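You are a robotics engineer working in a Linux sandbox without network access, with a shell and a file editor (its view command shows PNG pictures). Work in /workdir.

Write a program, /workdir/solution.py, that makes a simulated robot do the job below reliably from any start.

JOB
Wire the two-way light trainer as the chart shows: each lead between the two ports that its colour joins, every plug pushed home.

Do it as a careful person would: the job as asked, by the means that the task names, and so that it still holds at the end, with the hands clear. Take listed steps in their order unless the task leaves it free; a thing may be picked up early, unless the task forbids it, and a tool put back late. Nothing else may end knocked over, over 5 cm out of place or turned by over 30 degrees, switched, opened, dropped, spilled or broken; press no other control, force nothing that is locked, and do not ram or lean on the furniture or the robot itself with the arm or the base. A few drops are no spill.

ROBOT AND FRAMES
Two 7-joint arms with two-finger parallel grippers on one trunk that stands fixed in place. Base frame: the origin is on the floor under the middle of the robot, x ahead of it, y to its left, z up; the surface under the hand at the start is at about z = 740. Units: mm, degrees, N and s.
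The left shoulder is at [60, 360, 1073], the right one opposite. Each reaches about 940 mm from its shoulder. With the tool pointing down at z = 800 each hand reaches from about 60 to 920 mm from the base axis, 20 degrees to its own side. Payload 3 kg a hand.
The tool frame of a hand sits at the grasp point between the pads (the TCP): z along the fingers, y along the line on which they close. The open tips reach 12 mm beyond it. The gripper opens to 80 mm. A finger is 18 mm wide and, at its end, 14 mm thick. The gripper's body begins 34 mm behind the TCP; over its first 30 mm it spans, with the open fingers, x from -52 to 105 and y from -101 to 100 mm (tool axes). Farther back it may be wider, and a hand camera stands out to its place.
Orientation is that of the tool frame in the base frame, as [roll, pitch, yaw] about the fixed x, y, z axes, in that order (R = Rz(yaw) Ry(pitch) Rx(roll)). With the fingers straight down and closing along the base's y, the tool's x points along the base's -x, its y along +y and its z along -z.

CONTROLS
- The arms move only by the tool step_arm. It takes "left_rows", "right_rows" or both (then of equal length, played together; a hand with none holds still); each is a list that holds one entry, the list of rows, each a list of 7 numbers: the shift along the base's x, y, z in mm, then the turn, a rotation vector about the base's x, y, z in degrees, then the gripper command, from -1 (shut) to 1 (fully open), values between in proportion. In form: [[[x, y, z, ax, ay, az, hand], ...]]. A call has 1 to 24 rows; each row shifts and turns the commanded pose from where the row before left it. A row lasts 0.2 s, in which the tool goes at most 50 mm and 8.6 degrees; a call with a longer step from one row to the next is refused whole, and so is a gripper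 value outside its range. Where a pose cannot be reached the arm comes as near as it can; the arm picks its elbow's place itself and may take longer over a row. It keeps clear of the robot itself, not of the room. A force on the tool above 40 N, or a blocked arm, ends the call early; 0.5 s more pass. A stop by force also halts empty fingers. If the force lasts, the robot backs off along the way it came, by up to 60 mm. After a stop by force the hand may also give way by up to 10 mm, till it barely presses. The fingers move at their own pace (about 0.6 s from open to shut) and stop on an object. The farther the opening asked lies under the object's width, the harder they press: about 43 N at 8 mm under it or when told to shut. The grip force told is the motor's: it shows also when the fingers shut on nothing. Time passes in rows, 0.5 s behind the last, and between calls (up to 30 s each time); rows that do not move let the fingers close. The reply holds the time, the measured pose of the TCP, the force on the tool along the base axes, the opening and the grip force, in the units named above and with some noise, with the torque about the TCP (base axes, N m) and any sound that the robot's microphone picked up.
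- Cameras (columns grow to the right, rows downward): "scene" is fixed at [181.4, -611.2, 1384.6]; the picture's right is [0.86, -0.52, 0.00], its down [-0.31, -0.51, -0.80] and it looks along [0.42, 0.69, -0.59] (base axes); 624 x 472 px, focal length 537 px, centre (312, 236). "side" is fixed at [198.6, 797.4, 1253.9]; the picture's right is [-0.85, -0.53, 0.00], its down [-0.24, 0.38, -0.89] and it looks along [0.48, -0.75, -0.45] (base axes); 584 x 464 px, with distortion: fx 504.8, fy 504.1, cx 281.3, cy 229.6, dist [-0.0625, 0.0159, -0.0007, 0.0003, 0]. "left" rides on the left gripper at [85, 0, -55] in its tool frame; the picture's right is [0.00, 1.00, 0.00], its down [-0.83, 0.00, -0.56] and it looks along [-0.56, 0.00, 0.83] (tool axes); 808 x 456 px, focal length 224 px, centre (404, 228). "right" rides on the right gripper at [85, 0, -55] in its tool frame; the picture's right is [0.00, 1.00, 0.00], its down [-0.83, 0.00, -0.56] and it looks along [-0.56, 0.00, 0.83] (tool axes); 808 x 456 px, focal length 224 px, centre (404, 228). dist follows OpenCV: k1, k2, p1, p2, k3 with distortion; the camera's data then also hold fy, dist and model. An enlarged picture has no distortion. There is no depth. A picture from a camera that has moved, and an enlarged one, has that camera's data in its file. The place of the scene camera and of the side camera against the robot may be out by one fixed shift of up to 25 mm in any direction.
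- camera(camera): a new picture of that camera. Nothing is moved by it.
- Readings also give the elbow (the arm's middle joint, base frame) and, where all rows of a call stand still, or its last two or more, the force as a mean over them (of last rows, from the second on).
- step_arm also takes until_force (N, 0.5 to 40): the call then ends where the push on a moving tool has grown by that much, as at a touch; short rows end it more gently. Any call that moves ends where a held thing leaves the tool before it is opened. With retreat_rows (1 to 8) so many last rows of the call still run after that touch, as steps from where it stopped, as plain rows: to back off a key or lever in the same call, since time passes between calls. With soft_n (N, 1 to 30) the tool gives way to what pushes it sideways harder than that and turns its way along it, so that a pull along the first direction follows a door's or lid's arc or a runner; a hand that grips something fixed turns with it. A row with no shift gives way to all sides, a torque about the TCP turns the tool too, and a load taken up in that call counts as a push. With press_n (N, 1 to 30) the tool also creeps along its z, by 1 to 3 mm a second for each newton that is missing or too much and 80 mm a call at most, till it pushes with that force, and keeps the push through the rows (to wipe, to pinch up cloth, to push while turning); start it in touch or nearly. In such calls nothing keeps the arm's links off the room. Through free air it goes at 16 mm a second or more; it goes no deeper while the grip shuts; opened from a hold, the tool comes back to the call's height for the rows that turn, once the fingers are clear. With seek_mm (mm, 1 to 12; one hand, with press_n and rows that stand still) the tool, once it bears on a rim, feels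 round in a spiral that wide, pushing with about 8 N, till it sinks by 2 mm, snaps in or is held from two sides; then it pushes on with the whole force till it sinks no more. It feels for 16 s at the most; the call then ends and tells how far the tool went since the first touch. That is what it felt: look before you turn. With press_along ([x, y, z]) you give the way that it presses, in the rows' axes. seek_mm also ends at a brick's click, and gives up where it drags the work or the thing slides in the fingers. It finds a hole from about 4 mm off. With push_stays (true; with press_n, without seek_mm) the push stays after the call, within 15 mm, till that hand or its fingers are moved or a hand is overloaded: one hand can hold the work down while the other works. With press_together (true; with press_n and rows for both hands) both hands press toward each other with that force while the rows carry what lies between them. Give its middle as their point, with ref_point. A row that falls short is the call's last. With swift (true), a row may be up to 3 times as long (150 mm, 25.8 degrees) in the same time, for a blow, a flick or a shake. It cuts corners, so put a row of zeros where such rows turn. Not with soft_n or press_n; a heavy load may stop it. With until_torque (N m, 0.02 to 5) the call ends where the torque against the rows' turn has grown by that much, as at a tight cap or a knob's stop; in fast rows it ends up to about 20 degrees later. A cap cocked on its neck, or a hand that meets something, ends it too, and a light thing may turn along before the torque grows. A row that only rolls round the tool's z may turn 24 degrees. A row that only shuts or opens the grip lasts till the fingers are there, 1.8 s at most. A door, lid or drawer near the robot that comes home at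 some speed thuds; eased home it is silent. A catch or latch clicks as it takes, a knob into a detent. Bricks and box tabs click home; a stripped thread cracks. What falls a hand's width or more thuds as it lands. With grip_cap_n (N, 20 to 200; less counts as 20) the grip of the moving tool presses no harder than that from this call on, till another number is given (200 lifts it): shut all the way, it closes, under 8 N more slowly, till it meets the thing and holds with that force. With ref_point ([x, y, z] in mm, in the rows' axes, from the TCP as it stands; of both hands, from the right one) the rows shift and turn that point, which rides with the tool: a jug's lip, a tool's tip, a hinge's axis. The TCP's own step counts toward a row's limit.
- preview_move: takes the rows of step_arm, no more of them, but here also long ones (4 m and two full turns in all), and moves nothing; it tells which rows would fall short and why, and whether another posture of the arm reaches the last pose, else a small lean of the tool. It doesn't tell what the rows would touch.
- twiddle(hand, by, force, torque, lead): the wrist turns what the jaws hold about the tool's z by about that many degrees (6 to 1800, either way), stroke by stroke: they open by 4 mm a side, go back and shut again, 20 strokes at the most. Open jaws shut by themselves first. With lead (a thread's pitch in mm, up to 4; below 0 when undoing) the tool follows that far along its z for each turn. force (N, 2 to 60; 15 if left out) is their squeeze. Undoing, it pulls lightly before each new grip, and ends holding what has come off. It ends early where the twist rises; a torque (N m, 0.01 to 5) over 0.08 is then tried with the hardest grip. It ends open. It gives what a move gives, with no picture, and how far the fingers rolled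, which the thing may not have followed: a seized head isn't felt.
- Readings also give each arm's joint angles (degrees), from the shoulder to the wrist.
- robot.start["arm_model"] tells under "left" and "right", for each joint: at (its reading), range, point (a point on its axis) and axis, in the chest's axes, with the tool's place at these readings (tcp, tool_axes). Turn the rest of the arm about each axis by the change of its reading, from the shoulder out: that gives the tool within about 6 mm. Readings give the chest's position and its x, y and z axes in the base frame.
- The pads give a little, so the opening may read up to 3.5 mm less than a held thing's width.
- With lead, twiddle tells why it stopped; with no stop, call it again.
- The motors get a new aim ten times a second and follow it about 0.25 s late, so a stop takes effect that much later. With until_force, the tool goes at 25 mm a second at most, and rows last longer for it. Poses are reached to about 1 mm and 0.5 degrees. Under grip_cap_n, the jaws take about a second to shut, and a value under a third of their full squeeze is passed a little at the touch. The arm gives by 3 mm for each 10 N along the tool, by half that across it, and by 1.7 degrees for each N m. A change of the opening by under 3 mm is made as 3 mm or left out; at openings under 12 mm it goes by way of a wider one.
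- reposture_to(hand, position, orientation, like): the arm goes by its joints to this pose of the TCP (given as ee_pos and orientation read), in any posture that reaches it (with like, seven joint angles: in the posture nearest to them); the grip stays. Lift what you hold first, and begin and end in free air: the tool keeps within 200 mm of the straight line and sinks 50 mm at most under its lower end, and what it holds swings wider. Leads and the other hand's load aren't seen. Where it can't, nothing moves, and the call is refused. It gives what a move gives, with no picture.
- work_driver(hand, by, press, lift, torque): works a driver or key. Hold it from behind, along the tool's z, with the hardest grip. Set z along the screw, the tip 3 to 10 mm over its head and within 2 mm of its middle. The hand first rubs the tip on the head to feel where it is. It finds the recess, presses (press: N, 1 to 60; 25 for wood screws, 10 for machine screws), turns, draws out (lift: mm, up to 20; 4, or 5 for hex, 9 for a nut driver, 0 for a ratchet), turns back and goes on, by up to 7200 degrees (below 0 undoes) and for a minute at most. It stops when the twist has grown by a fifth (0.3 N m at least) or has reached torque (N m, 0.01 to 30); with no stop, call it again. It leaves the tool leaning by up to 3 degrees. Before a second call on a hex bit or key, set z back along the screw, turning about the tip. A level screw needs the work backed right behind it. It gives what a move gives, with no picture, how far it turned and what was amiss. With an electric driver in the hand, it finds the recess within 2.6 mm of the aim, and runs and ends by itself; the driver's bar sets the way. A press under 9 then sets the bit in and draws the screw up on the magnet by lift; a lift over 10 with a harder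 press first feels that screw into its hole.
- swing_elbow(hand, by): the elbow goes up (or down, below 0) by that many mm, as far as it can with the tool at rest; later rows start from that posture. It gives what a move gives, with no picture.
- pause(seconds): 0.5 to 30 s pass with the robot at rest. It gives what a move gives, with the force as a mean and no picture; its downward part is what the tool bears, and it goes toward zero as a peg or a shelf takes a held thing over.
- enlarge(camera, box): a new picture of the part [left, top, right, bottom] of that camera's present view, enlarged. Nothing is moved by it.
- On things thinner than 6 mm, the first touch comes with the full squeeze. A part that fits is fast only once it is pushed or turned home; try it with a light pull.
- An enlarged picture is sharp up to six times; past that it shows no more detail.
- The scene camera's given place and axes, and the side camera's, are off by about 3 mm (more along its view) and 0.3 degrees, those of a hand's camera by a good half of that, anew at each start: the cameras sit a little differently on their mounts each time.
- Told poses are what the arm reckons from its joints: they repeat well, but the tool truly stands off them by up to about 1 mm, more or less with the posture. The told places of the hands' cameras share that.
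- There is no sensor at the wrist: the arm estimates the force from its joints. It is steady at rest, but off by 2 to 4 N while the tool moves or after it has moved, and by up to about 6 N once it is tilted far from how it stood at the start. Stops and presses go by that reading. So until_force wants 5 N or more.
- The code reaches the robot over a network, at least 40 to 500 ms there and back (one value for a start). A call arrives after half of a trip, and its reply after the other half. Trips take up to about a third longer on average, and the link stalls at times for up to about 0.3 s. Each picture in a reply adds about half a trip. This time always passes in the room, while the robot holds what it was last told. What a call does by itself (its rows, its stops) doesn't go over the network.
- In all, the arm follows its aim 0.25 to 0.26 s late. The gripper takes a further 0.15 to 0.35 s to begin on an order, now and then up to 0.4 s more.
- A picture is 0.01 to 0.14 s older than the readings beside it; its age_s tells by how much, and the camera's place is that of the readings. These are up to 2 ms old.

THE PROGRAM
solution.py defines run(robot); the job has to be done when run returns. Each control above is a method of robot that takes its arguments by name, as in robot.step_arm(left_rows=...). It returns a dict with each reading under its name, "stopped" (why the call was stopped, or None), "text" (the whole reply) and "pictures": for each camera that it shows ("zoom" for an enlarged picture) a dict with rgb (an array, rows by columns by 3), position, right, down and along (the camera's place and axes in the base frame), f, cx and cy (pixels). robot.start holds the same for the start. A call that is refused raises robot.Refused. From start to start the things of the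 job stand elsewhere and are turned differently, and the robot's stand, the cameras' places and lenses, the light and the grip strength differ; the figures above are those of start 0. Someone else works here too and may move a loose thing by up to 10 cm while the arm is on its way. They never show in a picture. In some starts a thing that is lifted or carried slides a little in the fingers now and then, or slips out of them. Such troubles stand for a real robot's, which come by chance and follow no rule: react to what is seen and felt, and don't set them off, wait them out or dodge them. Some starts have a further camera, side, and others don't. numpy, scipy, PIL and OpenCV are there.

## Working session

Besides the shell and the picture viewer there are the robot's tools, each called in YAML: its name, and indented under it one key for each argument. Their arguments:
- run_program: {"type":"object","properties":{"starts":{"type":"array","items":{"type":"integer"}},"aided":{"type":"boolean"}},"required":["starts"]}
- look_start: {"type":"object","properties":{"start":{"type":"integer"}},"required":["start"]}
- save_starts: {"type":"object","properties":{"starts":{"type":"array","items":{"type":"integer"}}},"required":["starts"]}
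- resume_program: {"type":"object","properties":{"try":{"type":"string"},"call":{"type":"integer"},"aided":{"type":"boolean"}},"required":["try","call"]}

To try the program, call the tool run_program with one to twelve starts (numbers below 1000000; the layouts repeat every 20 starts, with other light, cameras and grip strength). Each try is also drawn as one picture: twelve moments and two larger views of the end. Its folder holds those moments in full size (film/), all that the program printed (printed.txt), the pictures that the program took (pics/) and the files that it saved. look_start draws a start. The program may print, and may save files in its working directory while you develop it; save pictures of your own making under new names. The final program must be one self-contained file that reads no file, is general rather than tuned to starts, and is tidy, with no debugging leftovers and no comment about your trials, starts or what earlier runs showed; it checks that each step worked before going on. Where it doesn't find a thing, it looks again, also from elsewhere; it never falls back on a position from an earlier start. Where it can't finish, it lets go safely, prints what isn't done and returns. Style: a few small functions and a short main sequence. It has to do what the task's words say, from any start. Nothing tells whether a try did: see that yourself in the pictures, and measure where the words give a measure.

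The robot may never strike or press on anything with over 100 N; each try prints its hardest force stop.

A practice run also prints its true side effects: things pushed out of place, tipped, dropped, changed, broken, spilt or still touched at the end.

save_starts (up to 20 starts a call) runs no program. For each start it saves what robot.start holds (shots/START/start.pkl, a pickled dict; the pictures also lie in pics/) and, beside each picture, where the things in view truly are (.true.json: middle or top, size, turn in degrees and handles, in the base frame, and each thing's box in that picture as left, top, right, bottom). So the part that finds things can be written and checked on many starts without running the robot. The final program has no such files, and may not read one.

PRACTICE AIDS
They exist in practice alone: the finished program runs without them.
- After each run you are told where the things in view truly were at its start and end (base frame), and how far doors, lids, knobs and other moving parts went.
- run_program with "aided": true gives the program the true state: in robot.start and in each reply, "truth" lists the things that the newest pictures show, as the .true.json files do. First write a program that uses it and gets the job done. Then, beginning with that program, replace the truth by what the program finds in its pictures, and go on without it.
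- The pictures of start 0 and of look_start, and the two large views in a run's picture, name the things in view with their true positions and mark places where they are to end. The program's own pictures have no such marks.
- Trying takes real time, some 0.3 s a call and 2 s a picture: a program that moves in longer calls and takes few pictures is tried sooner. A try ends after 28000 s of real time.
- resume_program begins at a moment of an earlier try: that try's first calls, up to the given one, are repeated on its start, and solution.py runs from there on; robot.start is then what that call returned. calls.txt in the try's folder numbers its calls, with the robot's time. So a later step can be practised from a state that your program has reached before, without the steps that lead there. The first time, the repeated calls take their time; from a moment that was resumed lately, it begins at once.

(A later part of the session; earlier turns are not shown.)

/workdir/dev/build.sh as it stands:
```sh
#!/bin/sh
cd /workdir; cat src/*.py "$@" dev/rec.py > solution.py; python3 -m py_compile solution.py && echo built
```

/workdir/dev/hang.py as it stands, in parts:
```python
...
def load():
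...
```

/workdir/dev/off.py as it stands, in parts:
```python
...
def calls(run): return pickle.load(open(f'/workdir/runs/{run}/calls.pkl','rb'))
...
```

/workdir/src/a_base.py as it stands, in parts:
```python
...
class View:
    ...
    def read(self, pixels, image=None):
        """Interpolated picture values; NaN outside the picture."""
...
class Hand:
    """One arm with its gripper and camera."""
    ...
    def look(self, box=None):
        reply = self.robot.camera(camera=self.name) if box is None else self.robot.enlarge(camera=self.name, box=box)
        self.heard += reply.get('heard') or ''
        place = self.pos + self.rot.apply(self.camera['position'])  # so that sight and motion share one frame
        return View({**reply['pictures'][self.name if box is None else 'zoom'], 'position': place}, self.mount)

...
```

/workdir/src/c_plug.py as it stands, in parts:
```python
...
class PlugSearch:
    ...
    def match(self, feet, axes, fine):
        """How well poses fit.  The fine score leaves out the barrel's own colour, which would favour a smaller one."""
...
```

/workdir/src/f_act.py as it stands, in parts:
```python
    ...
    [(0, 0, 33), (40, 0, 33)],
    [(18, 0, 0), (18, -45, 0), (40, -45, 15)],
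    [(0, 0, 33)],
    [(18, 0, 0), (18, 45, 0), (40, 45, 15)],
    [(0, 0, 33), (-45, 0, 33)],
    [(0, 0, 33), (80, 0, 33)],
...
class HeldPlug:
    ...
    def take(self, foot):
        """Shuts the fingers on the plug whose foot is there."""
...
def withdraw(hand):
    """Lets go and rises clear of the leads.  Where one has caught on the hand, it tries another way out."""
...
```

resume_program:
  try: "041_start58"
  call: 156

```text
start 58: the program ran to its end; ended at 399 s after 17 calls; force stops 0; side effects: none; picture: runs/047_start58/film.png
truly, at the start (base frame, mm): red lead middle [474.0, 204.0, 850.0]; red plug middle [474.0, 269.0, 773.0], turned -90.0 degrees; red plug middle [474.0, 139.0, 773.0], turned -90.0 degrees; green lead middle [559.0, 204.0, 850.0]; green plug middle [559.0, 269.0, 773.0], turned -90.0 degrees; green plug middle [559.0, 139.0, 773.0], turned -90.0 degrees; black lead middle [644.0, 204.0, 850.0]; black plug middle [644.0, 269.0, 773.0], turned -90.0 degrees; black plug middle [644.0, 139.0, 773.0], turned -90.0 degrees; brown lead middle [729.0, 204.0, 850.0]; brown plug middle [729.0, 269.0, 773.0], turned -90.0 degrees; brown plug middle [729.0, 139.0, 773.0], turned -90.0 degrees; blue lead middle [474.0, -396.0, 850.0]; blue plug middle [474.0, -331.0, 773.0], turned -90.0 degrees; blue plug middle [474.0, -461.0, 773.0], turned -90.0 degrees; orange lead middle [559.0, -396.0, 850.0]
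truly, at the end (base frame, mm): red lead middle [473.0, 204.0, 850.0]; red plug middle [474.0, 269.0, 773.0], turned -92.0 degrees; red plug middle [474.0, 139.0, 773.0], turned -88.0 degrees; green lead middle [619.0, -47.0, 867.0]; green plug middle [619.0, -30.0, 792.0], turned 141.0 degrees; green plug middle [617.0, -106.0, 791.0], turned -70.0 degrees; black lead middle [634.0, 182.0, 837.0]; black plug middle [643.0, 268.0, 773.0], turned -90.0 degrees; black plug middle [645.0, 139.0, 773.0], turned -90.0 degrees; brown lead middle [729.0, 204.0, 850.0]; brown plug middle [729.0, 269.0, 773.0], turned -90.0 degrees; brown plug middle [729.0, 139.0, 773.0], turned -90.0 degrees; blue lead middle [638.0, -33.0, 841.0]; blue plug middle [618.0, -70.0, 791.0], turned -105.0 degrees; blue plug middle [621.0, 6.0, 791.0], turned -17.0 degrees; orange lead middle [563.0, -391.0, 849.0]
['caught [-0.24 -2.79 26.2 ] [-0.2 -1.5 -6.3]', 'caught [-0.34 -1.81 29.2 ] [ 0.1 -1.  -6.8]']
```

```bash
cd /workdir && python3 - <<'E'
p='src/f_act.py'
s=open(p).read()
s=s.replace('''    [(0, 0, 33)],
    [(18, 0, 0), (18, -45, 0), (40, -45, 15)],
''','''    [(18, 0, 0), (18, -45, 0), (40, -45, 15)],
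    [(0, 0, 33)],
''')
open(p,'w').write(s)
E
sed -n '/^WAYS_OUT/,/^class/p' src/f_act.py
cat > dev/e24.py <<'E'


def run(robot):
    name = min(('left', 'right'), key=lambda n: robot.start[n + '_ee_pos'][2])
    hand = Hand.__new__(Hand)
    hand.robot, hand.name, hand.side, hand.opening, hand.heard = robot, name, 1 if name == 'left' else -1, 24.0, ''
    hand.shoulder = np.array([60, 360 * hand.side, 1073.0])
    hand.take(robot.start)
    hand.look = lambda: robot.camera(camera=name)
    withdraw(hand); hand.look()
    print([l[l.index(']') + 7:] for l in _LOG if 'note' in l])
E
dev/build.sh dev/e24.py; cat dev/seated.py; sed -n '/^def seat_gap/,/^def /p' src/c_plug.py
```

```text
WAYS_OUT = (  # from a plug, through points that lie so far back, left and up
    [(0, 0, 33), (40, 0, 33)],
    [(18, 0, 0), (18, -45, 0), (40, -45, 15)],
    [(0, 0, 33)],
    [(18, 0, 0), (18, 45, 0), (40, 45, 15)],
    [(0, 0, 33), (-45, 0, 33)],
    [(0, 0, 33), (80, 0, 33)],
    [(0, 0, 33), (0, 50, 33)],
    [(0, 0, 33), (0, -50, 33)])


class HeldPlug:
built
# truth z of plugs at the first audit picture / at the end
import sys; sys.path.insert(0,'/workdir/dev')
from off import *
for run in [os.path.basename(d) for a in sys.argv[1:] for d in sorted(glob.glob(f'/workdir/runs/{a}*'),key=lambda d:int(d.split('start')[1]))]:
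    C=calls(run); idx=[i for i,c in enumerate(C) if c[3]=='audit' and c[2].get('truth')]
    if not idx: print(run,'none'); continue
    for i in (idx[0],idx[-1]):
        T=C[i][2]['truth']
        print(run,i,' '.join(f"{x['name'][:3]}{x['centre'][2]-791:.1f}" for x in T if x['name'].endswith('plug')))
def seat_gap(view, port):
    """How far the foot of the plug in that port stands above it; None if the view does not show that."""
    edges = edge_map(view, 1.0)
    places = port + at_height(lattice((1.6, 0.2), (1.6, 0.2)), 0)
    gaps = np.arange(-0.4, 9, 0.2)
    rim = edge_score(view, edges, PORT_LINE, places, UP)
    foot = edge_score(view, edges, FOOT_LINE, places + gaps[:, None, None] * UP, UP)
    gap, place = np.unravel_index((foot + rim).argmax(), foot.shape)
    dlog('gap', gaps[gap], foot[gap, place], rim[place], places[place] - port)
    return gaps[gap] if min(foot[gap, place], rim[place]) > 0.45 else None


def swung(swing):
```

resume_program:
  try: "041_start39"
  call: 430

```text
start 39: the program ran to its end; ended at 1039 s after 12 calls; force stops 0; side effects: none; picture: runs/048_start39/film.png
truly, at the start (base frame, mm): red lead middle [524.0, 204.0, 850.0]; red plug middle [524.0, 269.0, 773.0], turned -90.0 degrees; red plug middle [524.0, 139.0, 773.0], turned -90.0 degrees; green lead middle [609.0, 204.0, 850.0]; green plug middle [609.0, 269.0, 773.0], turned -90.0 degrees; green plug middle [609.0, 139.0, 773.0], turned -90.0 degrees; black lead middle [694.0, 204.0, 850.0]; black plug middle [694.0, 269.0, 773.0], turned -90.0 degrees; black plug middle [694.0, 139.0, 773.0], turned -90.0 degrees; brown lead middle [779.0, 204.0, 850.0]; brown plug middle [779.0, 269.0, 773.0], turned -90.0 degrees; brown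 plug middle [779.0, 139.0, 773.0], turned -90.0 degrees; blue lead middle [524.0, -396.0, 850.0]; blue plug middle [524.0, -331.0, 773.0], turned -90.0 degrees; blue plug middle [524.0, -461.0, 773.0], turned -90.0 degrees; orange lead middle [609.0, -396.0, 850.0]
truly, at the end (base frame, mm): red lead middle [536.0, 187.0, 839.0]; red plug middle [524.0, 268.0, 773.0], turned -92.0 degrees; red plug middle [524.0, 140.0, 773.0], turned -89.0 degrees; green lead middle [632.0, -13.0, 833.0]; green plug middle [628.0, -3.0, 791.0], turned 148.0 degrees; green plug middle [634.0, -78.0, 791.0], turned -10.0 degrees; black lead middle [581.0, -174.0, 846.0]; black plug middle [531.0, -163.0, 791.0], turned 134.0 degrees; black plug middle [640.0, -154.0, 791.0], turned -113.0 degrees; brown lead middle [787.0, 196.0, 848.0]; brown plug middle [780.0, 270.0, 773.0], turned -84.0 degrees; brown plug middle [780.0, 138.0, 773.0], turned -93.0 degrees; blue lead middle [624.0, 6.0, 840.0]; blue plug middle [624.0, 33.0, 791.0], turned -104.0 degrees; blue plug middle [631.0, -42.0, 791.0], turned -160.0 degrees; orange lead middle [598.0, -293.0, 842.0]
['caught [30.72 -1.27 32.8 ] [ 3.1 -4.3 -4.6]']
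```

resume_program:
  try: "041_start30"
  call: 477

```text
start 30: the program ran to its end; ended at 1103 s after 13 calls; force stops 0; side effects: none; picture: runs/049_start30/film.png
truly, at the start (base frame, mm): red lead middle [574.0, 304.0, 850.0]; red plug middle [574.0, 369.0, 773.0], turned -90.0 degrees; red plug middle [574.0, 239.0, 773.0], turned -90.0 degrees; green lead middle [659.0, 304.0, 850.0]; green plug middle [659.0, 369.0, 773.0], turned -90.0 degrees; green plug middle [659.0, 239.0, 773.0], turned -90.0 degrees; black lead middle [744.0, 304.0, 850.0]; black plug middle [744.0, 369.0, 773.0], turned -90.0 degrees; black plug middle [744.0, 239.0, 773.0], turned -90.0 degrees; brown lead middle [829.0, 304.0, 850.0]; brown plug middle [829.0, 369.0, 773.0], turned -90.0 degrees; brown plug middle [829.0, 239.0, 773.0], turned -90.0 degrees; blue lead middle [574.0, -296.0, 850.0]; blue plug middle [574.0, -231.0, 773.0], turned -90.0 degrees; blue plug middle [574.0, -361.0, 773.0], turned -90.0 degrees; orange lead middle [659.0, -296.0, 850.0]
truly, at the end (base frame, mm): red lead middle [583.0, 286.0, 837.0]; red plug middle [575.0, 368.0, 773.0], turned -91.0 degrees; red plug middle [573.0, 240.0, 773.0], turned -88.0 degrees; green lead middle [778.0, 78.0, 848.0]; green plug middle [754.0, 89.0, 791.0], turned 152.0 degrees; green plug middle [748.0, 13.0, 791.0], turned -72.0 degrees; black lead middle [661.0, -58.0, 832.0]; black plug middle [743.0, -62.0, 791.0], turned -68.0 degrees; black plug middle [633.0, -55.0, 791.0], turned -132.0 degrees; brown lead middle [696.0, 181.0, 852.0]; brown plug middle [759.0, 161.0, 791.0], turned 52.0 degrees; brown plug middle [648.0, 153.0, 791.0], turned 155.0 degrees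; blue lead middle [759.0, 93.0, 841.0]; blue plug middle [751.0, 49.0, 791.0], turned -46.0 degrees; blue plug middle [756.0, 125.0, 791.0], turned 21.0 degrees; orange lead middle [630.0, -34.0, 839.0]
['caught [30.33 -1.88 43.  ] [ 0.2 -5.4 -3.6]']
```

```bash
cd /workdir && python3 - <<'E'
import glob,re,pickle,collections
import numpy as np
allg=[];push=[]
for d in sorted(glob.glob('runs/041_start*')):
    C=pickle.load(open(d+'/calls.pkl','rb'))
    g=[]
    for l in open(d+'/log.txt'):
        m=re.match(r'\[(\d+) \S+\] gap (\S+) (\S+) (\S+)',l)
        if m:
            i=int(m[1]); tag=C[i][3]; ok=min(float(m[3]),float(m[4]))>0.45
            if ok: (g if tag=='audit' else push).append(round(float(m[2]),1))
    allg+=g
    print(d[5:],sorted(collections.Counter(g).items()))
print('audit',sorted(collections.Counter(allg).items()))
print('push',sorted(collections.Counter(push).items()))
E
grep -n "gap\|looked\|audit\|thumb" runs/041_start58/log.txt | tail -60 | cut -c1-100
```

```text
041_start30 [(-0.4, 11), (-0.2, 2), (0.0, 2), (0.2, 1), (0.4, 1), (7.0, 1)]
041_start39 [(-0.4, 10), (-0.2, 2), (0.0, 2), (0.2, 2), (2.8, 1), (8.8, 1)]
041_start41 [(-0.4, 11), (-0.2, 2), (0.0, 3)]
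041_start43 [(-0.4, 13), (-0.2, 1), (0.0, 1), (0.4, 1), (2.0, 1)]
041_start46 [(-0.4, 10), (-0.2, 4), (0.0, 1), (0.2, 1), (8.8, 1)]
041_start48 [(-0.4, 10), (-0.2, 2), (0.0, 2), (0.2, 1), (0.4, 1)]
041_start50 [(-0.4, 10), (-0.2, 2), (0.0, 3), (0.2, 1), (8.8, 1)]
041_start52 [(-0.4, 9), (-0.2, 5), (0.0, 1), (0.2, 1)]
041_start54 [(-0.4, 10), (-0.2, 5), (0.0, 1), (0.4, 1), (2.4, 1), (8.0, 1), (8.8, 3)]
041_start55 [(-0.4, 10), (-0.2, 3), (0.0, 2), (0.8, 1), (3.4, 1)]
041_start57 [(-0.4, 12), (-0.2, 3), (0.0, 1), (3.4, 1)]
041_start58 [(-0.4, 15), (-0.2, 8), (0.0, 4), (0.2, 2), (0.4, 1), (0.6, 1), (1.0, 1), (1.2, 1), (1.4, 1), (1.6, 2), (2.4, 1), (4.8, 1), (5.8, 1), (6.0, 1), (8.8, 2)]
audit [(-0.4, 131), (-0.2, 39), (0.0, 23), (0.2, 9), (0.4, 5), (0.6, 1), (0.8, 1), (1.0, 1), (1.2, 1), (1.4, 1), (1.6, 2), (2.0, 1), (2.4, 2), (2.8, 1), (3.4, 2), (4.8, 1), (5.8, 1), (6.0, 1), (7.0, 1), (8.0, 1), (8.8, 8)]
push [(-0.4, 34), (-0.2, 96), (0.0, 50), (0.2, 11), (0.4, 1), (1.2, 2), (1.4, 1), (1.8, 3), (2.0, 1), (2.4, 2), (2.8, 1), (3.8, 1), (5.0, 1), (7.0, 1), (7.2, 1), (7.6, 1)]
170:[531 1150.6] gap 0.00 0.68 0.68 [0. 0. 0.]
179:[556 1207.1] gap 0.00 0.60 0.70 [ 0.  -0.2  0. ]
188:[582 1266.5] gap -0.20 0.61 0.69 [ 0.  -0.4  0. ]
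191:[591 1289.1] gap -0.40 0.62 0.74 [-0.4  0.   0. ]
192:[591 1289.1] gap -0.40 0.65 0.74 [-0.4  0.   0. ]
193:[591 1289.1] gap -0.40 0.62 0.75 [-0.6  0.   0. ]
194:[591 1289.1] gap -0.40 0.66 0.75 [-0.4  0.2  0. ]
195:[591 1289.1] gap 1.60 0.62 0.76 [-0.2  0.2  0. ]
196:[591 1289.1] gap -0.20 0.51 0.61 [0.  0.2 0. ]
197:[591 1289.1] gap -0.20 0.67 0.72 [0. 0. 0.]
198:[591 1289.1] gap -0.40 0.68 0.72 [0. 0. 0.]
199:[591 1289.1] looked left 0 [4] []
201:[593 1292.5] gap 1.40 0.59 0.76 [0. 0. 0.]
202:[593 1292.5] looked left -35 [4] []
204:[595 1295.8] gap 4.80 0.53 0.61 [-0.2  0.   0. ]
205:[595 1295.8] looked left 35 [4] []
207:[597 1300.0] gap 1.60 0.62 0.75 [0.  0.2 0. ]
208:[597 1300.0] looked left -65 [4] []
210:[599 1303.7] gap 1.20 0.58 0.72 [0.  0.2 0. ]
211:[599 1303.7] looked left 18 [4] []
213:[601 1306.7] gap 2.40 0.56 0.55 [-0.6 -0.8  0. ]
214:[601 1306.7] looked left 65 [4] []
216:[603 1310.4] gap 1.00 0.60 0.73 [0. 0. 0.]
217:[603 1310.4] looked left -18 [4] []
219:[606 1317.0] gap -0.40 0.60 0.73 [-0.4  0.   0. ]
220:[606 1317.0] gap 8.80 0.61 0.76 [0. 0. 0.]
221:[606 1317.0] gap 0.40 0.58 0.72 [-0.4  0.2  0. ]
222:[606 1317.0] gap 6.00 0.66 0.50 [-0.8  0.4  0. ]
223:[606 1317.0] gap -0.20 0.70 0.74 [ 0.2 -0.2  0. ]
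224:[606 1317.0] gap -0.20 0.54 0.75 [ 0.2 -0.2  0. ]
225:[606 1317.0] gap 0.00 0.71 0.73 [0.2 0.  0. ]
226:[606 1317.0] gap -0.20 0.71 0.73 [0.2 0.  0. ]
227:[606 1317.0] looked right 0 [6, 8] []
229:[608 1320.5] gap 0.00 0.54 0.74 [0.  0.2 0. ]
230:[608 1320.5] gap -0.40 0.56 0.73 [-0.2 -0.2  0. ]
231:[608 1320.5] looked right -35 [] []
232:[608 1320.5] audit [4] []
235:[613 1333.5] note thumb [0.08 2.18 3.29] [-1.4  0.5  5.3]
237:[621 1357.5] gap -0.40 0.62 0.74 [-0.4 -0.2  0. ]
238:[621 1357.5] gap -0.40 0.65 0.75 [-0.2 -0.2  0. ]
239:[621 1357.5] gap -0.40 0.64 0.74 [-0.6 -0.2  0. ]
240:[621 1357.5] gap -0.40 0.65 0.75 [-0.4  0.   0. ]
241:[621 1357.5] gap -0.40 0.65 0.73 [-0.6  0.   0. ]
242:[621 1357.5] gap -0.20 0.52 0.61 [0.2 0.  0. ]
243:[621 1357.5] gap 0.00 0.67 0.71 [ 0.  -0.2  0. ]
244:[621 1357.5] gap -0.40 0.67 0.71 [ 0.2 -0.2  0. ]
245:[621 1357.5] looked left 0 [] []
247:[624 1364.8] gap -0.40 0.61 0.73 [-0.4  0.   0. ]
248:[624 1364.8] gap 8.80 0.60 0.77 [0. 0. 0.]
249:[624 1364.8] gap 0.60 0.58 0.72 [-0.4  0.2  0. ]
250:[624 1364.8] gap 5.80 0.65 0.51 [-0.4  0.2  0. ]
251:[624 1364.8] gap 0.20 0.70 0.73 [ 0.  -0.2  0. ]
252:[624 1364.8] gap -0.20 0.53 0.74 [ 0.2 -0.2  0. ]
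253:[624 1364.8] gap 0.00 0.71 0.73 [0.2 0.  0. ]
254:[624 1364.8] gap -0.20 0.71 0.73 [0.2 0.  0. ]
255:[624 1364.8] looked right 0 [6, 8] []
257:[626 1368.6] gap 0.20 0.55 0.74 [0. 0. 0.]
258:[626 1368.6] gap -0.40 0.59 0.72 [-0.2 -0.4  0. ]
259:[626 1368.6] looked right -35 [] []
260:[626 1368.6] audit [] []
```

```bash
cd /workdir && python3 dev/seated.py 041 | cut -c1-150; python3 - <<'E'
import pickle
C=pickle.load(open('/workdir/runs/041_start58/calls.pkl','rb'))
last=None
for i,c in enumerate(C):
    T=c[2].get('truth')
    if not T: continue
    g=[tuple(round(v,1) for v in x['centre']) for x in T if x['name']=='green plug']
    z=[a[2] for a in g]
    if z!=last and i>100: print(i,c[3],g)
    last=z
E
```

```text
041_start30 562 red0.0 red0.0 gre0.0 gre0.0 bla0.0 bla0.0 bro0.0 bro0.0 blu0.0 blu0.0
041_start30 571 red0.0 red0.0 gre0.0 gre0.0 bla0.0 bla0.0 bro0.0 bro0.0 blu0.0 blu0.0
041_start39 582 red0.0 red0.0 gre0.0 gre0.0 bla0.0 bla0.0 bro0.0 bro0.0 blu0.0 blu0.0
041_start39 591 red0.0 red0.0 gre0.0 gre0.0 bla0.0 bla0.0 bro0.0 bro0.0 blu0.0 blu0.0
041_start41 643 red0.0 red0.0 gre0.0 gre0.0 bla0.0 bla0.0 bro0.0 bro0.0 blu0.0 blu0.0
041_start41 650 red0.0 red0.0 gre0.0 gre0.0 bla0.0 bla0.0 bro0.0 bro0.0 blu0.0 blu0.0
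041_start43 570 red0.0 red0.0 gre0.0 gre0.0 bla0.0 bla0.0 bro0.0 bro0.0 blu0.0 blu0.0
041_start43 577 red0.0 red0.0 gre0.0 gre0.0 bla0.0 bla0.0 bro0.0 bro0.0 blu0.0 blu0.0
041_start46 618 red0.0 red0.0 gre0.0 gre0.0 bla0.0 bla0.0 bro0.0 bro0.0 blu0.0 blu0.0
041_start46 625 red0.0 red0.0 gre0.0 gre0.0 bla0.0 bla0.0 bro0.0 bro0.0 blu0.0 blu0.0
041_start48 548 red0.0 red0.0 gre0.0 gre0.0 bla0.0 bla0.0 bro0.0 bro0.0 blu0.0 blu0.0
041_start48 553 red0.0 red0.0 gre0.0 gre0.0 bla0.0 bla0.0 bro0.0 bro0.0 blu0.0 blu0.0
041_start50 531 red0.0 red0.0 gre0.0 gre0.0 bla0.0 bla0.0 bro0.0 bro0.0 blu0.0 blu0.0
041_start50 538 red0.0 red0.0 gre0.0 gre0.0 bla0.0 bla0.0 bro0.0 bro0.0 blu0.0 blu0.0
041_start52 568 red0.0 red0.0 gre0.0 gre0.0 bla0.0 bla0.0 bro0.0 bro0.0 blu0.0 blu0.0
041_start52 573 red0.0 red0.0 gre0.0 gre0.0 bla0.0 bla0.0 bro0.0 bro0.0 blu0.0 blu0.0
041_start54 526 red0.0 red0.0 gre0.0 gre0.0 bla0.0 bla0.0 bro0.0 bro0.0 blu0.0 blu0.0
041_start54 539 red0.0 red0.0 gre0.0 gre0.0 bla0.0 bla0.0 bro0.0 bro0.0 blu0.0 blu0.0
041_start55 564 red0.0 red0.0 gre0.0 gre0.0 bla0.0 bla0.0 bro0.0 bro0.0 blu0.0 blu0.0
041_start55 571 red0.0 red0.0 gre0.0 gre0.0 bla0.0 bla0.0 bro0.0 bro0.0 blu0.0 blu0.0
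041_start57 561 red0.0 red0.0 gre0.0 gre0.0 bla0.0 bla0.0 bro0.0 bro0.0 blu0.0 blu0.0
041_start57 568 red0.0 red0.0 gre0.0 gre0.0 bla0.0 bla0.0 bro0.0 bro0.0 blu0.0 blu0.0
041_start58 590 red0.0 red0.0 gre1.0 gre2.0 bla0.0 bla0.0 bro0.0 bro0.0 blu0.0 blu0.0
041_start58 627 red0.0 red0.0 gre1.0 gre0.0 bla0.0 bla0.0 bro0.0 bro0.0 blu0.0 blu0.0
115 pull [(619.0, -30.0, 791.0), (558.0, 137.0, 805.0)]
116 carry [(619.0, -30.0, 791.0), (559.0, -25.0, 886.0)]
118 first [(619.0, -30.0, 791.0), (617.0, -99.0, 844.0)]
120 first [(619.0, -30.0, 791.0), (617.0, -106.0, 828.0)]
122 higher [(619.0, -30.0, 791.0), (618.0, -105.0, 817.0)]
123 enter [(619.0, -30.0, 791.0), (616.0, -107.0, 812.0)]
125 enter [(619.0, -30.0, 791.0), (617.0, -106.0, 803.0)]
126 push [(619.0, -30.0, 791.0), (617.0, -106.0, 791.0)]
184 caught [(619.0, -29.0, 791.0), (617.0, -105.0, 792.0)]
209 caught [(619.0, -29.0, 792.0), (617.0, -105.0, 792.0)]
219 caught [(620.0, -30.0, 792.0), (617.0, -106.0, 793.0)]
612 open [(619.0, -30.0, 792.0), (617.0, -107.0, 791.0)]
```

```bash
cd /workdir && cat src/b_find.py
```

```text
# ---------------------------------------------------------------- the trainer

def find_discs(view, low, high, z):
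    """Middles of the dark discs of a port's size on the level z."""
    grey = view.from_above(low, high, z).mean(axis=2)
    seen = ndimage.minimum_filter(np.isfinite(grey), 23)
    grey = np.nan_to_num(grey)
    radius = np.hypot(*np.mgrid[-12:13, -12:13])
    mask = ((radius > 3.5) & (radius < 11.5)).astype(np.float32)
    pattern = np.clip((radius - PORT_RADIUS) / 2, -0.5, 0.5)
    pattern = ((pattern - np.average(pattern, weights=mask)) * mask).astype(np.float32)
    mean = cv2.filter2D(grey, -1, mask / mask.sum())
    spread = np.maximum(cv2.filter2D(grey ** 2, -1, mask / mask.sum()) - mean ** 2, 0)
    spread += 4 + (0.05 * mean) ** 2
    score = seen * cv2.filter2D(grey, -1, pattern) / np.sqrt(spread * mask.sum() * (pattern ** 2).sum())
    return np.argwhere((score == ndimage.maximum_filter(score, 11)) & (score > 0.6)) + np.asarray(low)


def match_ports(spots, scales=(0.97, 1.03), max_turn=1.0, slack=4.0):
    """The best fit of the port pattern to the spots: score, middle, and scale and turn as one number."""
    model, found = PORTS @ [1, 1j], spots @ [1, 1j]
    a, b = np.nonzero(np.triu(np.abs(model[:, None] - model) > 100))
    i, j = np.nonzero(~np.eye(len(found), dtype=bool))
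    ratio = (found[j] - found[i])[:, None] / (model[b] - model[a])
    pair, ports = np.nonzero((np.abs(ratio) > scales[0]) & (np.abs(ratio) < scales[1])
                             & (np.abs(np.angle(ratio)) < max_turn))
    if not len(pair):
        return 0, None, None
    ratio = ratio[pair, ports]
    middle = found[i[pair]] - ratio * model[a[ports]]
    laid = middle[:, None] + ratio[:, None] * model
    miss = cKDTree(spots).query(np.stack([laid.real, laid.imag], axis=-1))[0] / np.abs(ratio)[:, None]
    score = (1 - np.minimum(miss / slack, 1) ** 2).sum(axis=1)
    best = score.argmax()
    return score[best], middle[best], ratio[best]


def measure_port(view, place, least=22):
    """The pixel of the middle of the port within 3 mm of `place`; None unless `least` of 36 points of its rim show."""
    angles = np.linspace(0, 2 * np.pi, 36, endpoint=False)
    spokes = np.c_[np.cos(angles), np.sin(angles), 0 * angles]
    radii = np.arange(3.5, 11.6, 0.2)
    place = np.array(place, float)
    for _ in range(2):
        grey = view.sample(place + spokes[:, None] * radii[:, None]).mean(axis=2)
        rise = ndimage.gaussian_filter1d(np.log(np.nan_to_num(grey, nan=0) + 10), 2, axis=1, order=1)
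        peak = rise[:, 1:-1].argmax(axis=1) + 1
        before, top, after = (rise[np.arange(len(peak)), peak + k] for k in (-1, 0, 1))
        edge = radii[peak] + 0.1 * np.clip((before - after) / (before - 2 * top + after - 1e-9), -1, 1)
        clear = (top > 0.025) & np.isfinite(grey).all(axis=1)
        if clear.sum() < 20:
            return None
        fit = least_squares(lambda q: (spokes[:, :2] @ q[:2] + q[2] - edge)[clear], [0, 0, PORT_RADIUS],
                            loss='cauchy', f_scale=0.2)
        place[:2] += fit.x[:2]
    if (np.abs(fit.fun) < 0.35).sum() < least or abs(fit.x[2] - PORT_RADIUS) > 0.6:
        return None
    return view.project(place)


def sight_ports(view, pose):
    """Which ports the view shows, and at which pixels."""
    pixels = {i: measure_port(view, place) for i, place in enumerate(placed(PORTS, pose))}
    seen = [i for i, pixel in pixels.items() if pixel is not None]
    return seen, np.array([pixels[i] for i in seen]).reshape(-1, 2)


def search_trainer(view, z):
    """The trainer's rough pose, from anywhere in the view; None if it is not there."""
    low, high = view.origin[:2] - 450, view.origin[:2] + 450
    score, middle, ratio = match_ports(find_discs(view, low, high, z))
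    return np.array([middle.real, middle.imag, z, np.angle(ratio)]) if score > 7.5 else None


def calibrate(sightings, pose):
    """One camera's mounting error and the trainer's pose, from views taken from several sides."""
    def misses(q):
        out = [q[:3] / 6, q[3:6] / 0.6, [(q[8] - pose[2]) / 15]]
        for view, seen, pixels in sightings:
            places = placed(PORTS, q[6:])[seen]
            out.append((View(view.picture, q[:6], False).on_level(pixels, q[8]) - places)[:, :2].ravel())
        return np.concatenate(out)

    fit = least_squares(misses, np.r_[np.zeros(6), pose], loss='soft_l1')
    return fit.x[:6], fit.x[6:], np.std(fit.fun[7:])


def face_print(view, pose, margin=0):
    """The lines and letters on the trainer's face as a map in its frame, if it stood at that pose."""
    grid = np.mgrid[[slice(low - margin, high + margin + 1) for low, high in FACE]].transpose(1, 2, 0)
    grey = np.log(view.sample(placed(grid, pose)).mean(axis=2) + 15)
    return np.clip(np.nan_to_num(cv2.GaussianBlur(grey, (0, 0), 2.5) - cv2.GaussianBlur(grey, (0, 0), 0.8)), -0.1, 0.1)


def follow_trainer(view, face, pose, reach):
    """The trainer's likeliest pose within `reach` mm of that one, by the print on its face: score, pose."""
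    def match(turn, margin):
        turned = pose + [0, 0, 0, turn]
        scores = cv2.matchTemplate(face_print(view, turned, margin), face, cv2.TM_CCORR_NORMED)
        scores = cv2.resize(scores, None, fx=5, fy=5, interpolation=cv2.INTER_CUBIC) if margin < 5 else scores
        spot = (np.array(np.unravel_index(scores.argmax(), scores.shape)) + 0.5) / len(scores) - 0.5
        return scores.max(), np.r_[placed(spot * (2 * margin + 1), turned), turned[3]]

    for margin, turns in ((reach, lattice((reach / 250, 0.015))), (4, lattice((0.012, 0.002)))):
        score, pose = max((match(turn, margin) for turn in turns[:, 0]), key=lambda found: found[0])
    dlog('follow', pose, score)
    return score, pose


def panel_white(view, pose):
    """The colour that the trainer's face has in this camera."""
    return np.nanmedian(view.sample(placed(lattice((90, 6), (150, 6)), pose)), axis=0)


# ---------------------------------------------------------------- the racks and the chart

def find_rack(view, near):
    """The pose of the wooden rack that lies near that point; None if there is none."""
    warmth = np.log(cv2.GaussianBlur(view.rgb, (0, 0), 1) + 8) @ np.float32([1, 0, -1])
    along = np.linspace(-0.9, 0.9, 10)
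    rim = np.array([p for end in (-1, 1) for t in along for p in ((t, end), (end, t))])
    outward = np.trunc(rim)
    best = np.array([near[0], near[1], 0.0])
    for gap, ranges in ((7, ((130, 6), (100, 6), (0.4, 0.04))), (3, ((6, 1), (6, 1), (0.04, 0.008))),
                        (1.5, ((1.5, 0.25), (1.5, 0.25), (0.008, 0.002)))):
        trials = best + lattice(*ranges)
        steps = 0
        for side in (-1, 1):
            points = (rim * RACK_SIZE / 2 + side * gap * outward) @ [1, 1j]
            points = (trials[:, :2] @ [1, 1j])[:, None] + np.exp(1j * trials[:, 2:]) * points
            steps = steps - side * view.sample(at_height(np.dstack([points.real, points.imag]), near[2]), warmth)
        score = np.clip(np.nan_to_num(steps), -0.2, 0.6).mean(axis=1)
        best = trials[score.argmax()]
    dlog('rack', best, score.max())
    return np.array([best[0], best[1], near[2], best[2]]) if score.max() > 0.17 else None


def measure_hole(view, place):
    """Where the view shows a rack's hole, within 4 mm of `place`; that place itself unless the hole shows whole."""
    grey = view.from_above(place[:2] - 7, place[:2] + 7, place[2], 0.25).mean(axis=2)
    dark = np.argwhere(grey < 0.45 * np.median(grey)) * 0.25 - 7
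    whole = 190 < len(dark) < 360 and dark.std(axis=0).max() < 1.35
    return place + at_height(dark.mean(axis=0), 0) if whole else place


def plug_colour(view, foot):
    """The colour of the plug that stands with its foot there."""
    points = foot + lattice((2, 2), (2, 2), (10, 2)) + 18 * UP
    return np.median(view.sample(points), axis=0)


def chart_dots(pose):
    """The chart's dots in the base frame, for the place of their middle and the sheet's three angles."""
    flat = CHART_SCALE * np.c_[0 * PORTS[:, 0], PORTS[:, 1], PORTS[:, 0]]
    return pose[:3] + Rot.from_euler('ZYX', pose[3:], degrees=True).apply(flat)


def find_chart(view, guess):
    """The chart's pose and the tints of its dots.  The tints are None unless every dot is seen."""
    pitch = view.f / np.linalg.norm(guess - view.origin) * CHART_SCALE  # pixels for a mm of the trainer
    radius = 6.5 * pitch
    ink = cv2.GaussianBlur(np.log(view.rgb.min(axis=2) + 10), (0, 0), 1)
    ink = cv2.morphologyEx(ink, cv2.MORPH_CLOSE,
                           cv2.getStructuringElement(cv2.MORPH_ELLIPSE, (2 * int(0.6 * radius) + 1,) * 2))
    blob = cv2.GaussianBlur(ink, (0, 0), 1.2 * radius) - cv2.GaussianBlur(ink, (0, 0), 0.6 * radius)
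    spots = np.argwhere((blob == ndimage.maximum_filter(blob, int(2 * radius))) & (blob > 0.1)) + 0.5
    score, middle, ratio = match_ports(spots, (0.7 * pitch, 1.4 * pitch), max_turn=0.3, slack=14)
    if score < 11:
        return None, None
    laid, spots = middle + ratio * (PORTS @ [1, 1j]), spots[:, ::-1]
    pixels, pose = np.c_[laid.imag, laid.real], np.r_[guess, 0, 30, 0]
    for _ in range(2):
        found = spots[cKDTree(spots).query(pixels)[1]]
        pose = least_squares(lambda q: (view.project(chart_dots(q)) - found).ravel(), pose, loss='soft_l1').x
        pixels = view.project(chart_dots(pose))
    dlog('chart', score, pose, np.abs(pixels - found).max())
    if np.abs(pixels - found).max() > 0.4 * radius:
        return pose, None
    colours = np.median(view.read(pixels[:, None] + lattice((0.4, 0.2), (0.4, 0.2)) * radius), axis=1)
    paper = np.percentile(view.read(pixels[:, None] + lattice((3, 0.5), (3, 0.5)) * radius), 75, axis=1)
    return pose, tint(colours, paper)


def pair_up(tints):
    """Pairs the chart's dots by colour; None if that is in doubt."""
    apart = np.linalg.norm(tints[:, None] - tints, axis=-1) + 99 * np.eye(len(tints))
    mate = apart.argmin(axis=1)
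    if (mate[mate] != np.arange(len(mate))).any():
        return None
    return [(dot, int(other)) for dot, other in enumerate(mate) if dot < other]
```

```bash
cd /workdir && cat src/c_plug.py; cat dev/fake.py
```

```text
# ---------------------------------------------------------------- a plug's pose from its outline

PIN = 18.0          # the pin's length; a plug's foot is where the pin leaves its barrel
PLUG_HEIGHT = 40.0  # from its foot to where the cable leaves it
GRIP_HEIGHT = 29.0  # the grasp point above the foot
PIVOT = np.array([0.0, 0.0, 6.0])  # about where a plug swings between the pads, in the hand's frame


def contour(start, end, count):
    """Points of a plug's outline and their neighbours, as (height above foot, radius, angle)."""
    steps = (np.arange(count)[:, None] + 0.5) / count
    points = np.stack([np.add(start, np.subtract(end, start) * (steps + k * 0.01)) for k in (0, 1)])
    return np.concatenate([points, points * [1, 1, -1]], axis=1)


FOOT_LINE = np.concatenate([contour((0, 6, 0), (0, 6, 86), 9), contour((0, 6, 86), (4, 6, 86), 3),
                            contour((6, 5.5, 86), (13, 5.5, 86), 5)], axis=1)
SIDE_LINE = contour((13, 5.5, 86), (28, 5.5, 86), 8)
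PORT_LINE = contour((0, PORT_RADIUS, 0), (0, PORT_RADIUS, 110), 11)
TIP_LINE = np.concatenate([contour((-18, 0.6, 0), (-18, 0.6, 32), 1), contour((-18, 0.6, 32), (-16, 2, 32), 2),
                           contour((-16, 2, 32), (-16, 2, 88), 3), contour((-16, 2, 88), (-14, 2, 88), 2)], axis=1)
PIN_LINE = contour((-15, 2, 88), (-11, 2, 88), 4)
PAST_LINE = contour((-23, 2, 88), (-19.5, 2, 88), 4)
STILL = (0, 1)


def edge_map(view, blur):
    """Per pixel, the tensor of the colour contrast across any direction."""
    grey = view.rgb.mean(axis=2)
    smooth = cv2.GaussianBlur(2.2 * view.rgb - 1.2 * grey[..., None], (0, 0), blur)
    level = cv2.GaussianBlur(grey, (0, 0), 6 * blur)[..., None] + 25
    down, right = (g * blur / level for g in np.gradient(smooth, axis=(0, 1)))
    return np.dstack([(right * right).mean(axis=2), (right * down).mean(axis=2), (down * down).mean(axis=2)])


def still_edges(views, blur):
    """The edges that all the views have in common."""
    maps = np.array([edge_map(view, blur) for view in views])
    weakest = (maps[..., 0] + maps[..., 2]).argmin(axis=0)
    return np.take_along_axis(maps, weakest[None, ..., None], axis=0)[0]


def trace(view, line, foot, axis):
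    """Pixels and normals of an outline for plugs with the given feet and axes."""
    foot, axis = np.broadcast_arrays(foot, axis)
    across = unit(np.cross(axis, view.origin - foot))
    frame = np.stack([axis, np.cross(across, axis), across], axis=-2)
    height, radius, angle = line.reshape(-1, 3).T
    local = np.c_[height, radius * np.cos(np.radians(angle)), radius * np.sin(np.radians(angle))]
    pixels, beside = np.split(view.project(foot[..., None, :] + local @ frame), 2, axis=-2)
    return pixels, unit(beside - pixels)[..., ::-1] * [1, -1]


def edge_strength(view, edges, line, foot, axis, half=0.08):
    """For each point of an outline, how well it lies on an edge: 0 to 1, and a half at the contrast `half`."""
    pixels, normals = trace(view, line, foot, axis)
    xx, xy, yy = np.moveaxis(np.nan_to_num(view.read(pixels, edges)), -1, 0)
    nx, ny = np.moveaxis(normals, -1, 0)
    contrast = np.sqrt(np.maximum(xx * nx * nx + 2 * xy * nx * ny + yy * ny * ny, 0))
    return contrast / (contrast + half)


def edge_score(view, edges, line, foot, axis):
    return edge_strength(view, edges, line, foot, axis).mean(axis=-1)


def find_standing_plug(view, foot):
    """The foot of the plug that stands near that place, and how clearly it shows."""
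    edges = edge_map(view, 1.8)
    q = np.zeros(4)
    for ranges in (((7, 0.4), (7, 0.4), STILL, STILL), ((0.8, 0.2), (0.8, 0.2), (0.09, 0.015), (0.09, 0.015))):
        trials = q + lattice(*ranges)
        feet, axes = foot + at_height(trials[:, :2], 0), unit(at_height(trials[:, 2:], 1))
        score = edge_score(view, edges, FOOT_LINE, feet, axes) + 0.3 * edge_score(view, edges, SIDE_LINE, feet, axes)
        best = score.argmax()
        q = trials[best]
    return feet[best], score[best] / 1.3


def seat_gap(view, port):
    """How far the foot of the plug in that port stands above it; None if the view does not show that."""
    edges = edge_map(view, 1.0)
    places = port + at_height(lattice((1.6, 0.2), (1.6, 0.2)), 0)
    gaps = np.arange(-0.4, 9, 0.2)
    rim = edge_score(view, edges, PORT_LINE, places, UP)
    foot = edge_score(view, edges, FOOT_LINE, places + gaps[:, None, None] * UP, UP)
    gap, place = np.unravel_index((foot + rim).argmax(), foot.shape)
    dlog('gap', gaps[gap], foot[gap, place], rim[place], places[place] - port)
    return gaps[gap] if min(foot[gap, place], rim[place]) > 0.45 else None


def swung(swing):
    """In a hand's frame: the axis of a plug whose tip is swung towards the camera, and its side that faces it."""
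    cos, sin = np.cos(np.radians(swing)), np.sin(np.radians(swing))
    return np.stack([-sin, 0 * sin, -cos], axis=-1), np.stack([cos, 0 * sin, -sin], axis=-1)


class HeldPlugFit:
    """Fits a plug's pose between the fingers, in the hand's frame, given where it was last known to be.

    The views are of the same part of the hand's picture, so the plug stands still in them.
    A pose is the nearest point of the foot's rim, which the picture pins best (across the view,
    along it and along the closing line), the swing and a small lean towards one finger.
    """

    def __init__(self, views, foot, swing):
        self.view = views[-1]
        self.coarse, self.fine = still_edges(views, 2.2), still_edges(views, 1.2)
        self.each = [edge_map(view, 1.2) for view in views]
        axis, front = swung(swing)
        self.arm = (PIVOT - foot) @ axis
        self.pivot, self.rim = foot + self.arm * axis, foot + 6 * front
        sight = unit(self.rim - self.view.origin)
        self.shifts = np.array([unit(np.cross([0, 1, 0], sight)), sight, [0, 1, 0]])
        self.best = np.array([0, 0, 0, swing, 0.0])
        self.quality = self.fit_barrel()
        self.fit_pin()
        self.fit_distance()
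        self.foot, axis = self.pose(self.best)
        self.tip, self.swing = self.foot - PIN * axis, self.best[3]

    def pose(self, q):
        axis, front = swung(q[..., 3])
        return self.rim + q[..., :3] @ self.shifts - 6 * front, unit(axis + np.radians(q[..., 4:]) * [0, 1, 0])

    def oddness(self, foot, axis):
        """How unlikely a pose is: a plug swings between the pads easily, but seldom slides."""
        slide = ((self.pivot - foot) * axis).sum(axis=-1) - self.arm
        aside = np.cross(self.pivot - foot, axis)[..., 1]
        return np.log1p(slide ** 2) + 1.5 * np.log1p((aside / 2.5) ** 2)

    def improve(self, score, *ranges):
        return self.choose(score, self.best + lattice(*ranges))

    def choose(self, score, trials):
        scores = score(*self.pose(trials))
        self.best = trials[scores.argmax()]
        return scores.max()

    def outline(self, edges, doubt=0.0):
        return lambda foot, axis: edge_score(self.view, edges, FOOT_LINE, foot, axis) - doubt * self.oddness(foot, axis)

    def fit_barrel(self):
        trials = lattice((16, 0.4), (21, 3), (1.6, 0.4), (16, 8), STILL)
        reach = self.rim + trials[:, :3] @ self.shifts - self.pivot
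        length = np.maximum(np.hypot(reach[:, 0], reach[:, 2]), 6)
        trials[:, 3] += np.degrees(np.arctan2(reach[:, 0], reach[:, 2]) - np.arcsin(6 / length))
        self.choose(self.outline(self.coarse, 0.008), trials[(abs(length - self.arm) < 14) & (abs(trials[:, 3] - 10) < 56)])
        self.improve(self.outline(self.coarse, 0.008), (0.6, 0.2), (4, 1), (0.4, 0.2), (9, 3), (2, 2))
        return self.improve(self.outline(self.fine), (0.2, 0.05), (2, 0.5), (0.2, 0.05), (2, 2), STILL)

    def fit_pin(self):
        def score(foot, axis):
            tip, side, past = (np.array([edge_strength(self.view, edges, line, foot, axis, 0.03) for edges in self.each])
                               for line in (TIP_LINE, PIN_LINE, PAST_LINE))
            common = np.sqrt(tip.mean(axis=0) * tip.min(axis=0)).mean(axis=-1)
            ends = side.mean(axis=0).mean(axis=-1) - past.min(axis=0).mean(axis=-1)
            return common + 0.4 * ends + 0.5 * self.outline(self.coarse, 0.04)(foot, axis)

        self.improve(score, STILL, STILL, STILL, (20, 0.5), (3, 0.75))
        self.improve(self.outline(self.fine), (0.3, 0.05), (1, 0.5), (0.3, 0.05), STILL, STILL)
        self.improve(score, STILL, STILL, STILL, (2, 0.25), (1, 0.25))

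    def fit_distance(self):
        """The barrel's width tells its distance only roughly, so the likelier pose along the line of sight is taken."""
        steps = np.arange(-8, 8.01, 0.1)
        trials = self.best + steps[:, None] * np.r_[unit(self.shifts @ (self.pose(self.best)[0] - self.view.origin)), 0, 0]
        self.choose(lambda foot, axis: -self.oddness(foot, axis) - (steps / 3.5) ** 2, trials)


# ---------------------------------------------------------------- a plug in any pose

BODY_LINE = np.concatenate([contour((1, 4, 90), (31, 4, 90), 5), contour((36, 0.5, 90), (56, 0.5, 90), 4)], axis=1)
BESIDE_LINE = np.concatenate([contour((0, 7.5, 90), (32, 7.5, 90), 3), contour((32, 7.5, 100), (32, 7.5, 145), 3),
                              contour((-1, 7.5, 0), (-1, 7.5, 60), 5), contour((-14, 1, 90), (-24, 1, 90), 2)], axis=1)
BARREL_LINE = np.concatenate([contour((0, 6, 0), (0, 6, 90), 6), contour((0, 6, 90), (4, 6, 90), 1),
                              contour((7, 5.5, 90), (26, 5.5, 90), 5), contour((28, 5.9, 90), (32, 5.9, 90), 1),
                              contour((32, 5.8, 90), (32, 5.8, 140), 5), contour((38, 2.8, 90), (40, 2.5, 90), 1)], axis=1)
MIDDLE = 16.0  # the barrel's middle above the foot
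GLOW = np.array([0.05, 0.07, -0.08])  # what the rack's wood adds to a plug's tint
BACKGROUNDS = (((0.16, 0.26, 2.85), (0.07, 0.09, 0.4)),     # the tint of wood, and its spread
               ((-0.1, -0.1, 2.8), (0.2, 0.2, 0.22)),       # the table and the trainer's face
               ((-0.25, -0.28, 2.2), (0.11, 0.11, 0.25)))   # the trainer's sides


def likeness(view, white, colour, others):
    """Per pixel, from 0 to 1, how likely it shows a lead of that tint rather than another lead or what lies behind."""
    def near(centre, spread):
        return np.exp(-0.5 * np.square((seen - centre) / spread).sum(axis=-1))

    seen = tint(cv2.GaussianBlur(view.rgb, (0, 0), 1), white)
    own = near(colour - GLOW, 0.3)
    rest = sum(near(other - GLOW, 0.2) for other in others) + 3 * sum(near(*model) for model in BACKGROUNDS)
    return (own / (own + rest + 0.05)).astype(np.float32)


class PlugSearch:
    """Finds a plug of some tint, however it lies or hangs, in one view or several.

    A pose is the barrel's middle and its axis; `oddness` tells how unlikely poses are.
    """

    def __init__(self, views, white, colour, others, oddness):
        self.views, self.oddness = views, oddness
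        self.likes = [likeness(view, white, colour, others) for view in views]
        self.edges = [[edge_map(view, blur) for view in views] for blur in (2.4, 1.2)]

    def match(self, feet, axes, fine):
        """How well poses fit.  The fine score leaves out the barrel's own colour, which would favour a smaller one."""
        scores = []
        for view, like, edges in zip(self.views, self.likes, self.edges[fine]):
            body, beside = (np.nan_to_num(view.read(trace(view, line, feet, axes)[0], like), nan=0.2).mean(axis=-1)
                            for line in (BODY_LINE, BESIDE_LINE))
            outline = edge_score(view, edges, BARREL_LINE, feet, axes)
            sideways = np.linalg.norm(np.cross(axes, unit(feet - view.origin)), axis=-1)
            scores.append(outline - 0.6 * beside if fine else (body - 1.5 * beside) * (0.1 + outline + np.minimum(sideways, 0.5)))
        return np.mean(scores, axis=0)

    def best(self, middles, axes, fine=False):
        """Of these poses, the one that fits best: its score, the barrel's middle, and its axis."""
        middles, axes = (part.reshape(-1, 3) for part in np.broadcast_arrays(middles, unit(axes)))
        scores = self.match(middles - MIDDLE * axes, axes, fine) - self.oddness(middles, axes)
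        return scores.max(), middles[scores.argmax()], axes[scores.argmax()]

    def refine(self, middle, axis, fine):
        sight = unit(middle - self.views[0].origin)
        across = unit(np.cross(sight, axis))
        for step in (0.5, 0.4, 0.3, 0.2, 0.1) if fine else (1.5, 0.8):
            q = step * lattice((2, 1), (2, 1), (24, 8), (0.12, 0.06), (0.12, 0.06))
            fit = self.best(middle + q[:, :3] @ [across, np.cross(across, sight), sight],
                            axis + q[:, 3:] @ [across, np.cross(across, axis)], fine)
            _, middle, axis = fit
        return fit

    def find(self, grid):
        """The same, near the places of a grid that are not NaN."""
        solid = 0
        for view, like in zip(self.views, self.likes):
            scale = view.f / np.linalg.norm(np.nanmean(grid, axis=(0, 1, 2)) - view.origin)
            barrels = ndimage.minimum_filter(like - ndimage.grey_opening(like, int(22 * scale)), int(6 * scale))
            solid = solid + np.sqrt(np.nan_to_num(view.sample(np.nan_to_num(grid), barrels)))
        solid = ndimage.gaussian_filter(solid, 1) * np.isfinite(grid[..., 0])
        peaks = np.argsort(-solid * (solid == ndimage.maximum_filter(solid, 7)), axis=None)[:12]
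        axes = lattice(*[(1, 0.125)] * 3)
        axes = unit(axes[(np.abs(axes).max(axis=1) > 0.99) & (axes[:, 2] > -0.3)])
        starts = []
        for peak in grid.reshape(-1, 3)[peaks]:
            likely = axes[self.oddness(peak, axes) < self.oddness(peak, axes).min() + 0.3]
            starts += [self.best(peak + np.arange(-15, 16, 3)[:, None, None] * likely, likely)]
        fits = [self.refine(*start[1:], False) for start in sorted(starts, key=lambda fit: -fit[0])[:5]]
        score, middle, axis = max(fits, key=lambda fit: fit[0])
        return (score, *self.refine(middle, axis, True)[1:])
# smoke test: names only
import sys,ast,builtins
t=ast.parse(open('/workdir/solution.py').read()); D=set(dir(builtins))
for n in ast.walk(t):
    if isinstance(n,(ast.FunctionDef,ast.ClassDef)): D.add(n.name)
    elif isinstance(n,ast.Name) and isinstance(n.ctx,ast.Store): D.add(n.id)
    elif isinstance(n,ast.arg): D.add(n.arg)
    elif isinstance(n,ast.alias): D.add((n.asname or n.name).split('.')[0])
    elif isinstance(n,ast.ExceptHandler) and n.name: D.add(n.name)
print('undefined',{n.id for n in ast.walk(t) if isinstance(n,ast.Name) and n.id not in D})
A={n.attr for n in ast.walk(t) if isinstance(n,ast.Attribute) and isinstance(n.ctx,ast.Store)}|D
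print('attrs',{n.attr for n in ast.walk(t) if isinstance(n,ast.Attribute) and isinstance(n.value,ast.Name) and n.value.id in('plug','hand','bench','lead','self','view','fit') and n.attr not in A})
U={n.id for n in ast.walk(t) if isinstance(n,ast.Name) and isinstance(n.ctx,ast.Load)}|{n.attr for n in ast.walk(t) if isinstance(n,ast.Attribute) and isinstance(n.ctx,ast.Load)}
print('unused',{n.name for n in ast.walk(t) if isinstance(n,(ast.FunctionDef,ast.ClassDef)) and n.name not in U and n.name[0]!='_'}|{x.id for n in t.body if isinstance(n,ast.Assign) for x in n.targets if isinstance(x,ast.Name) and x.id not in U})
```

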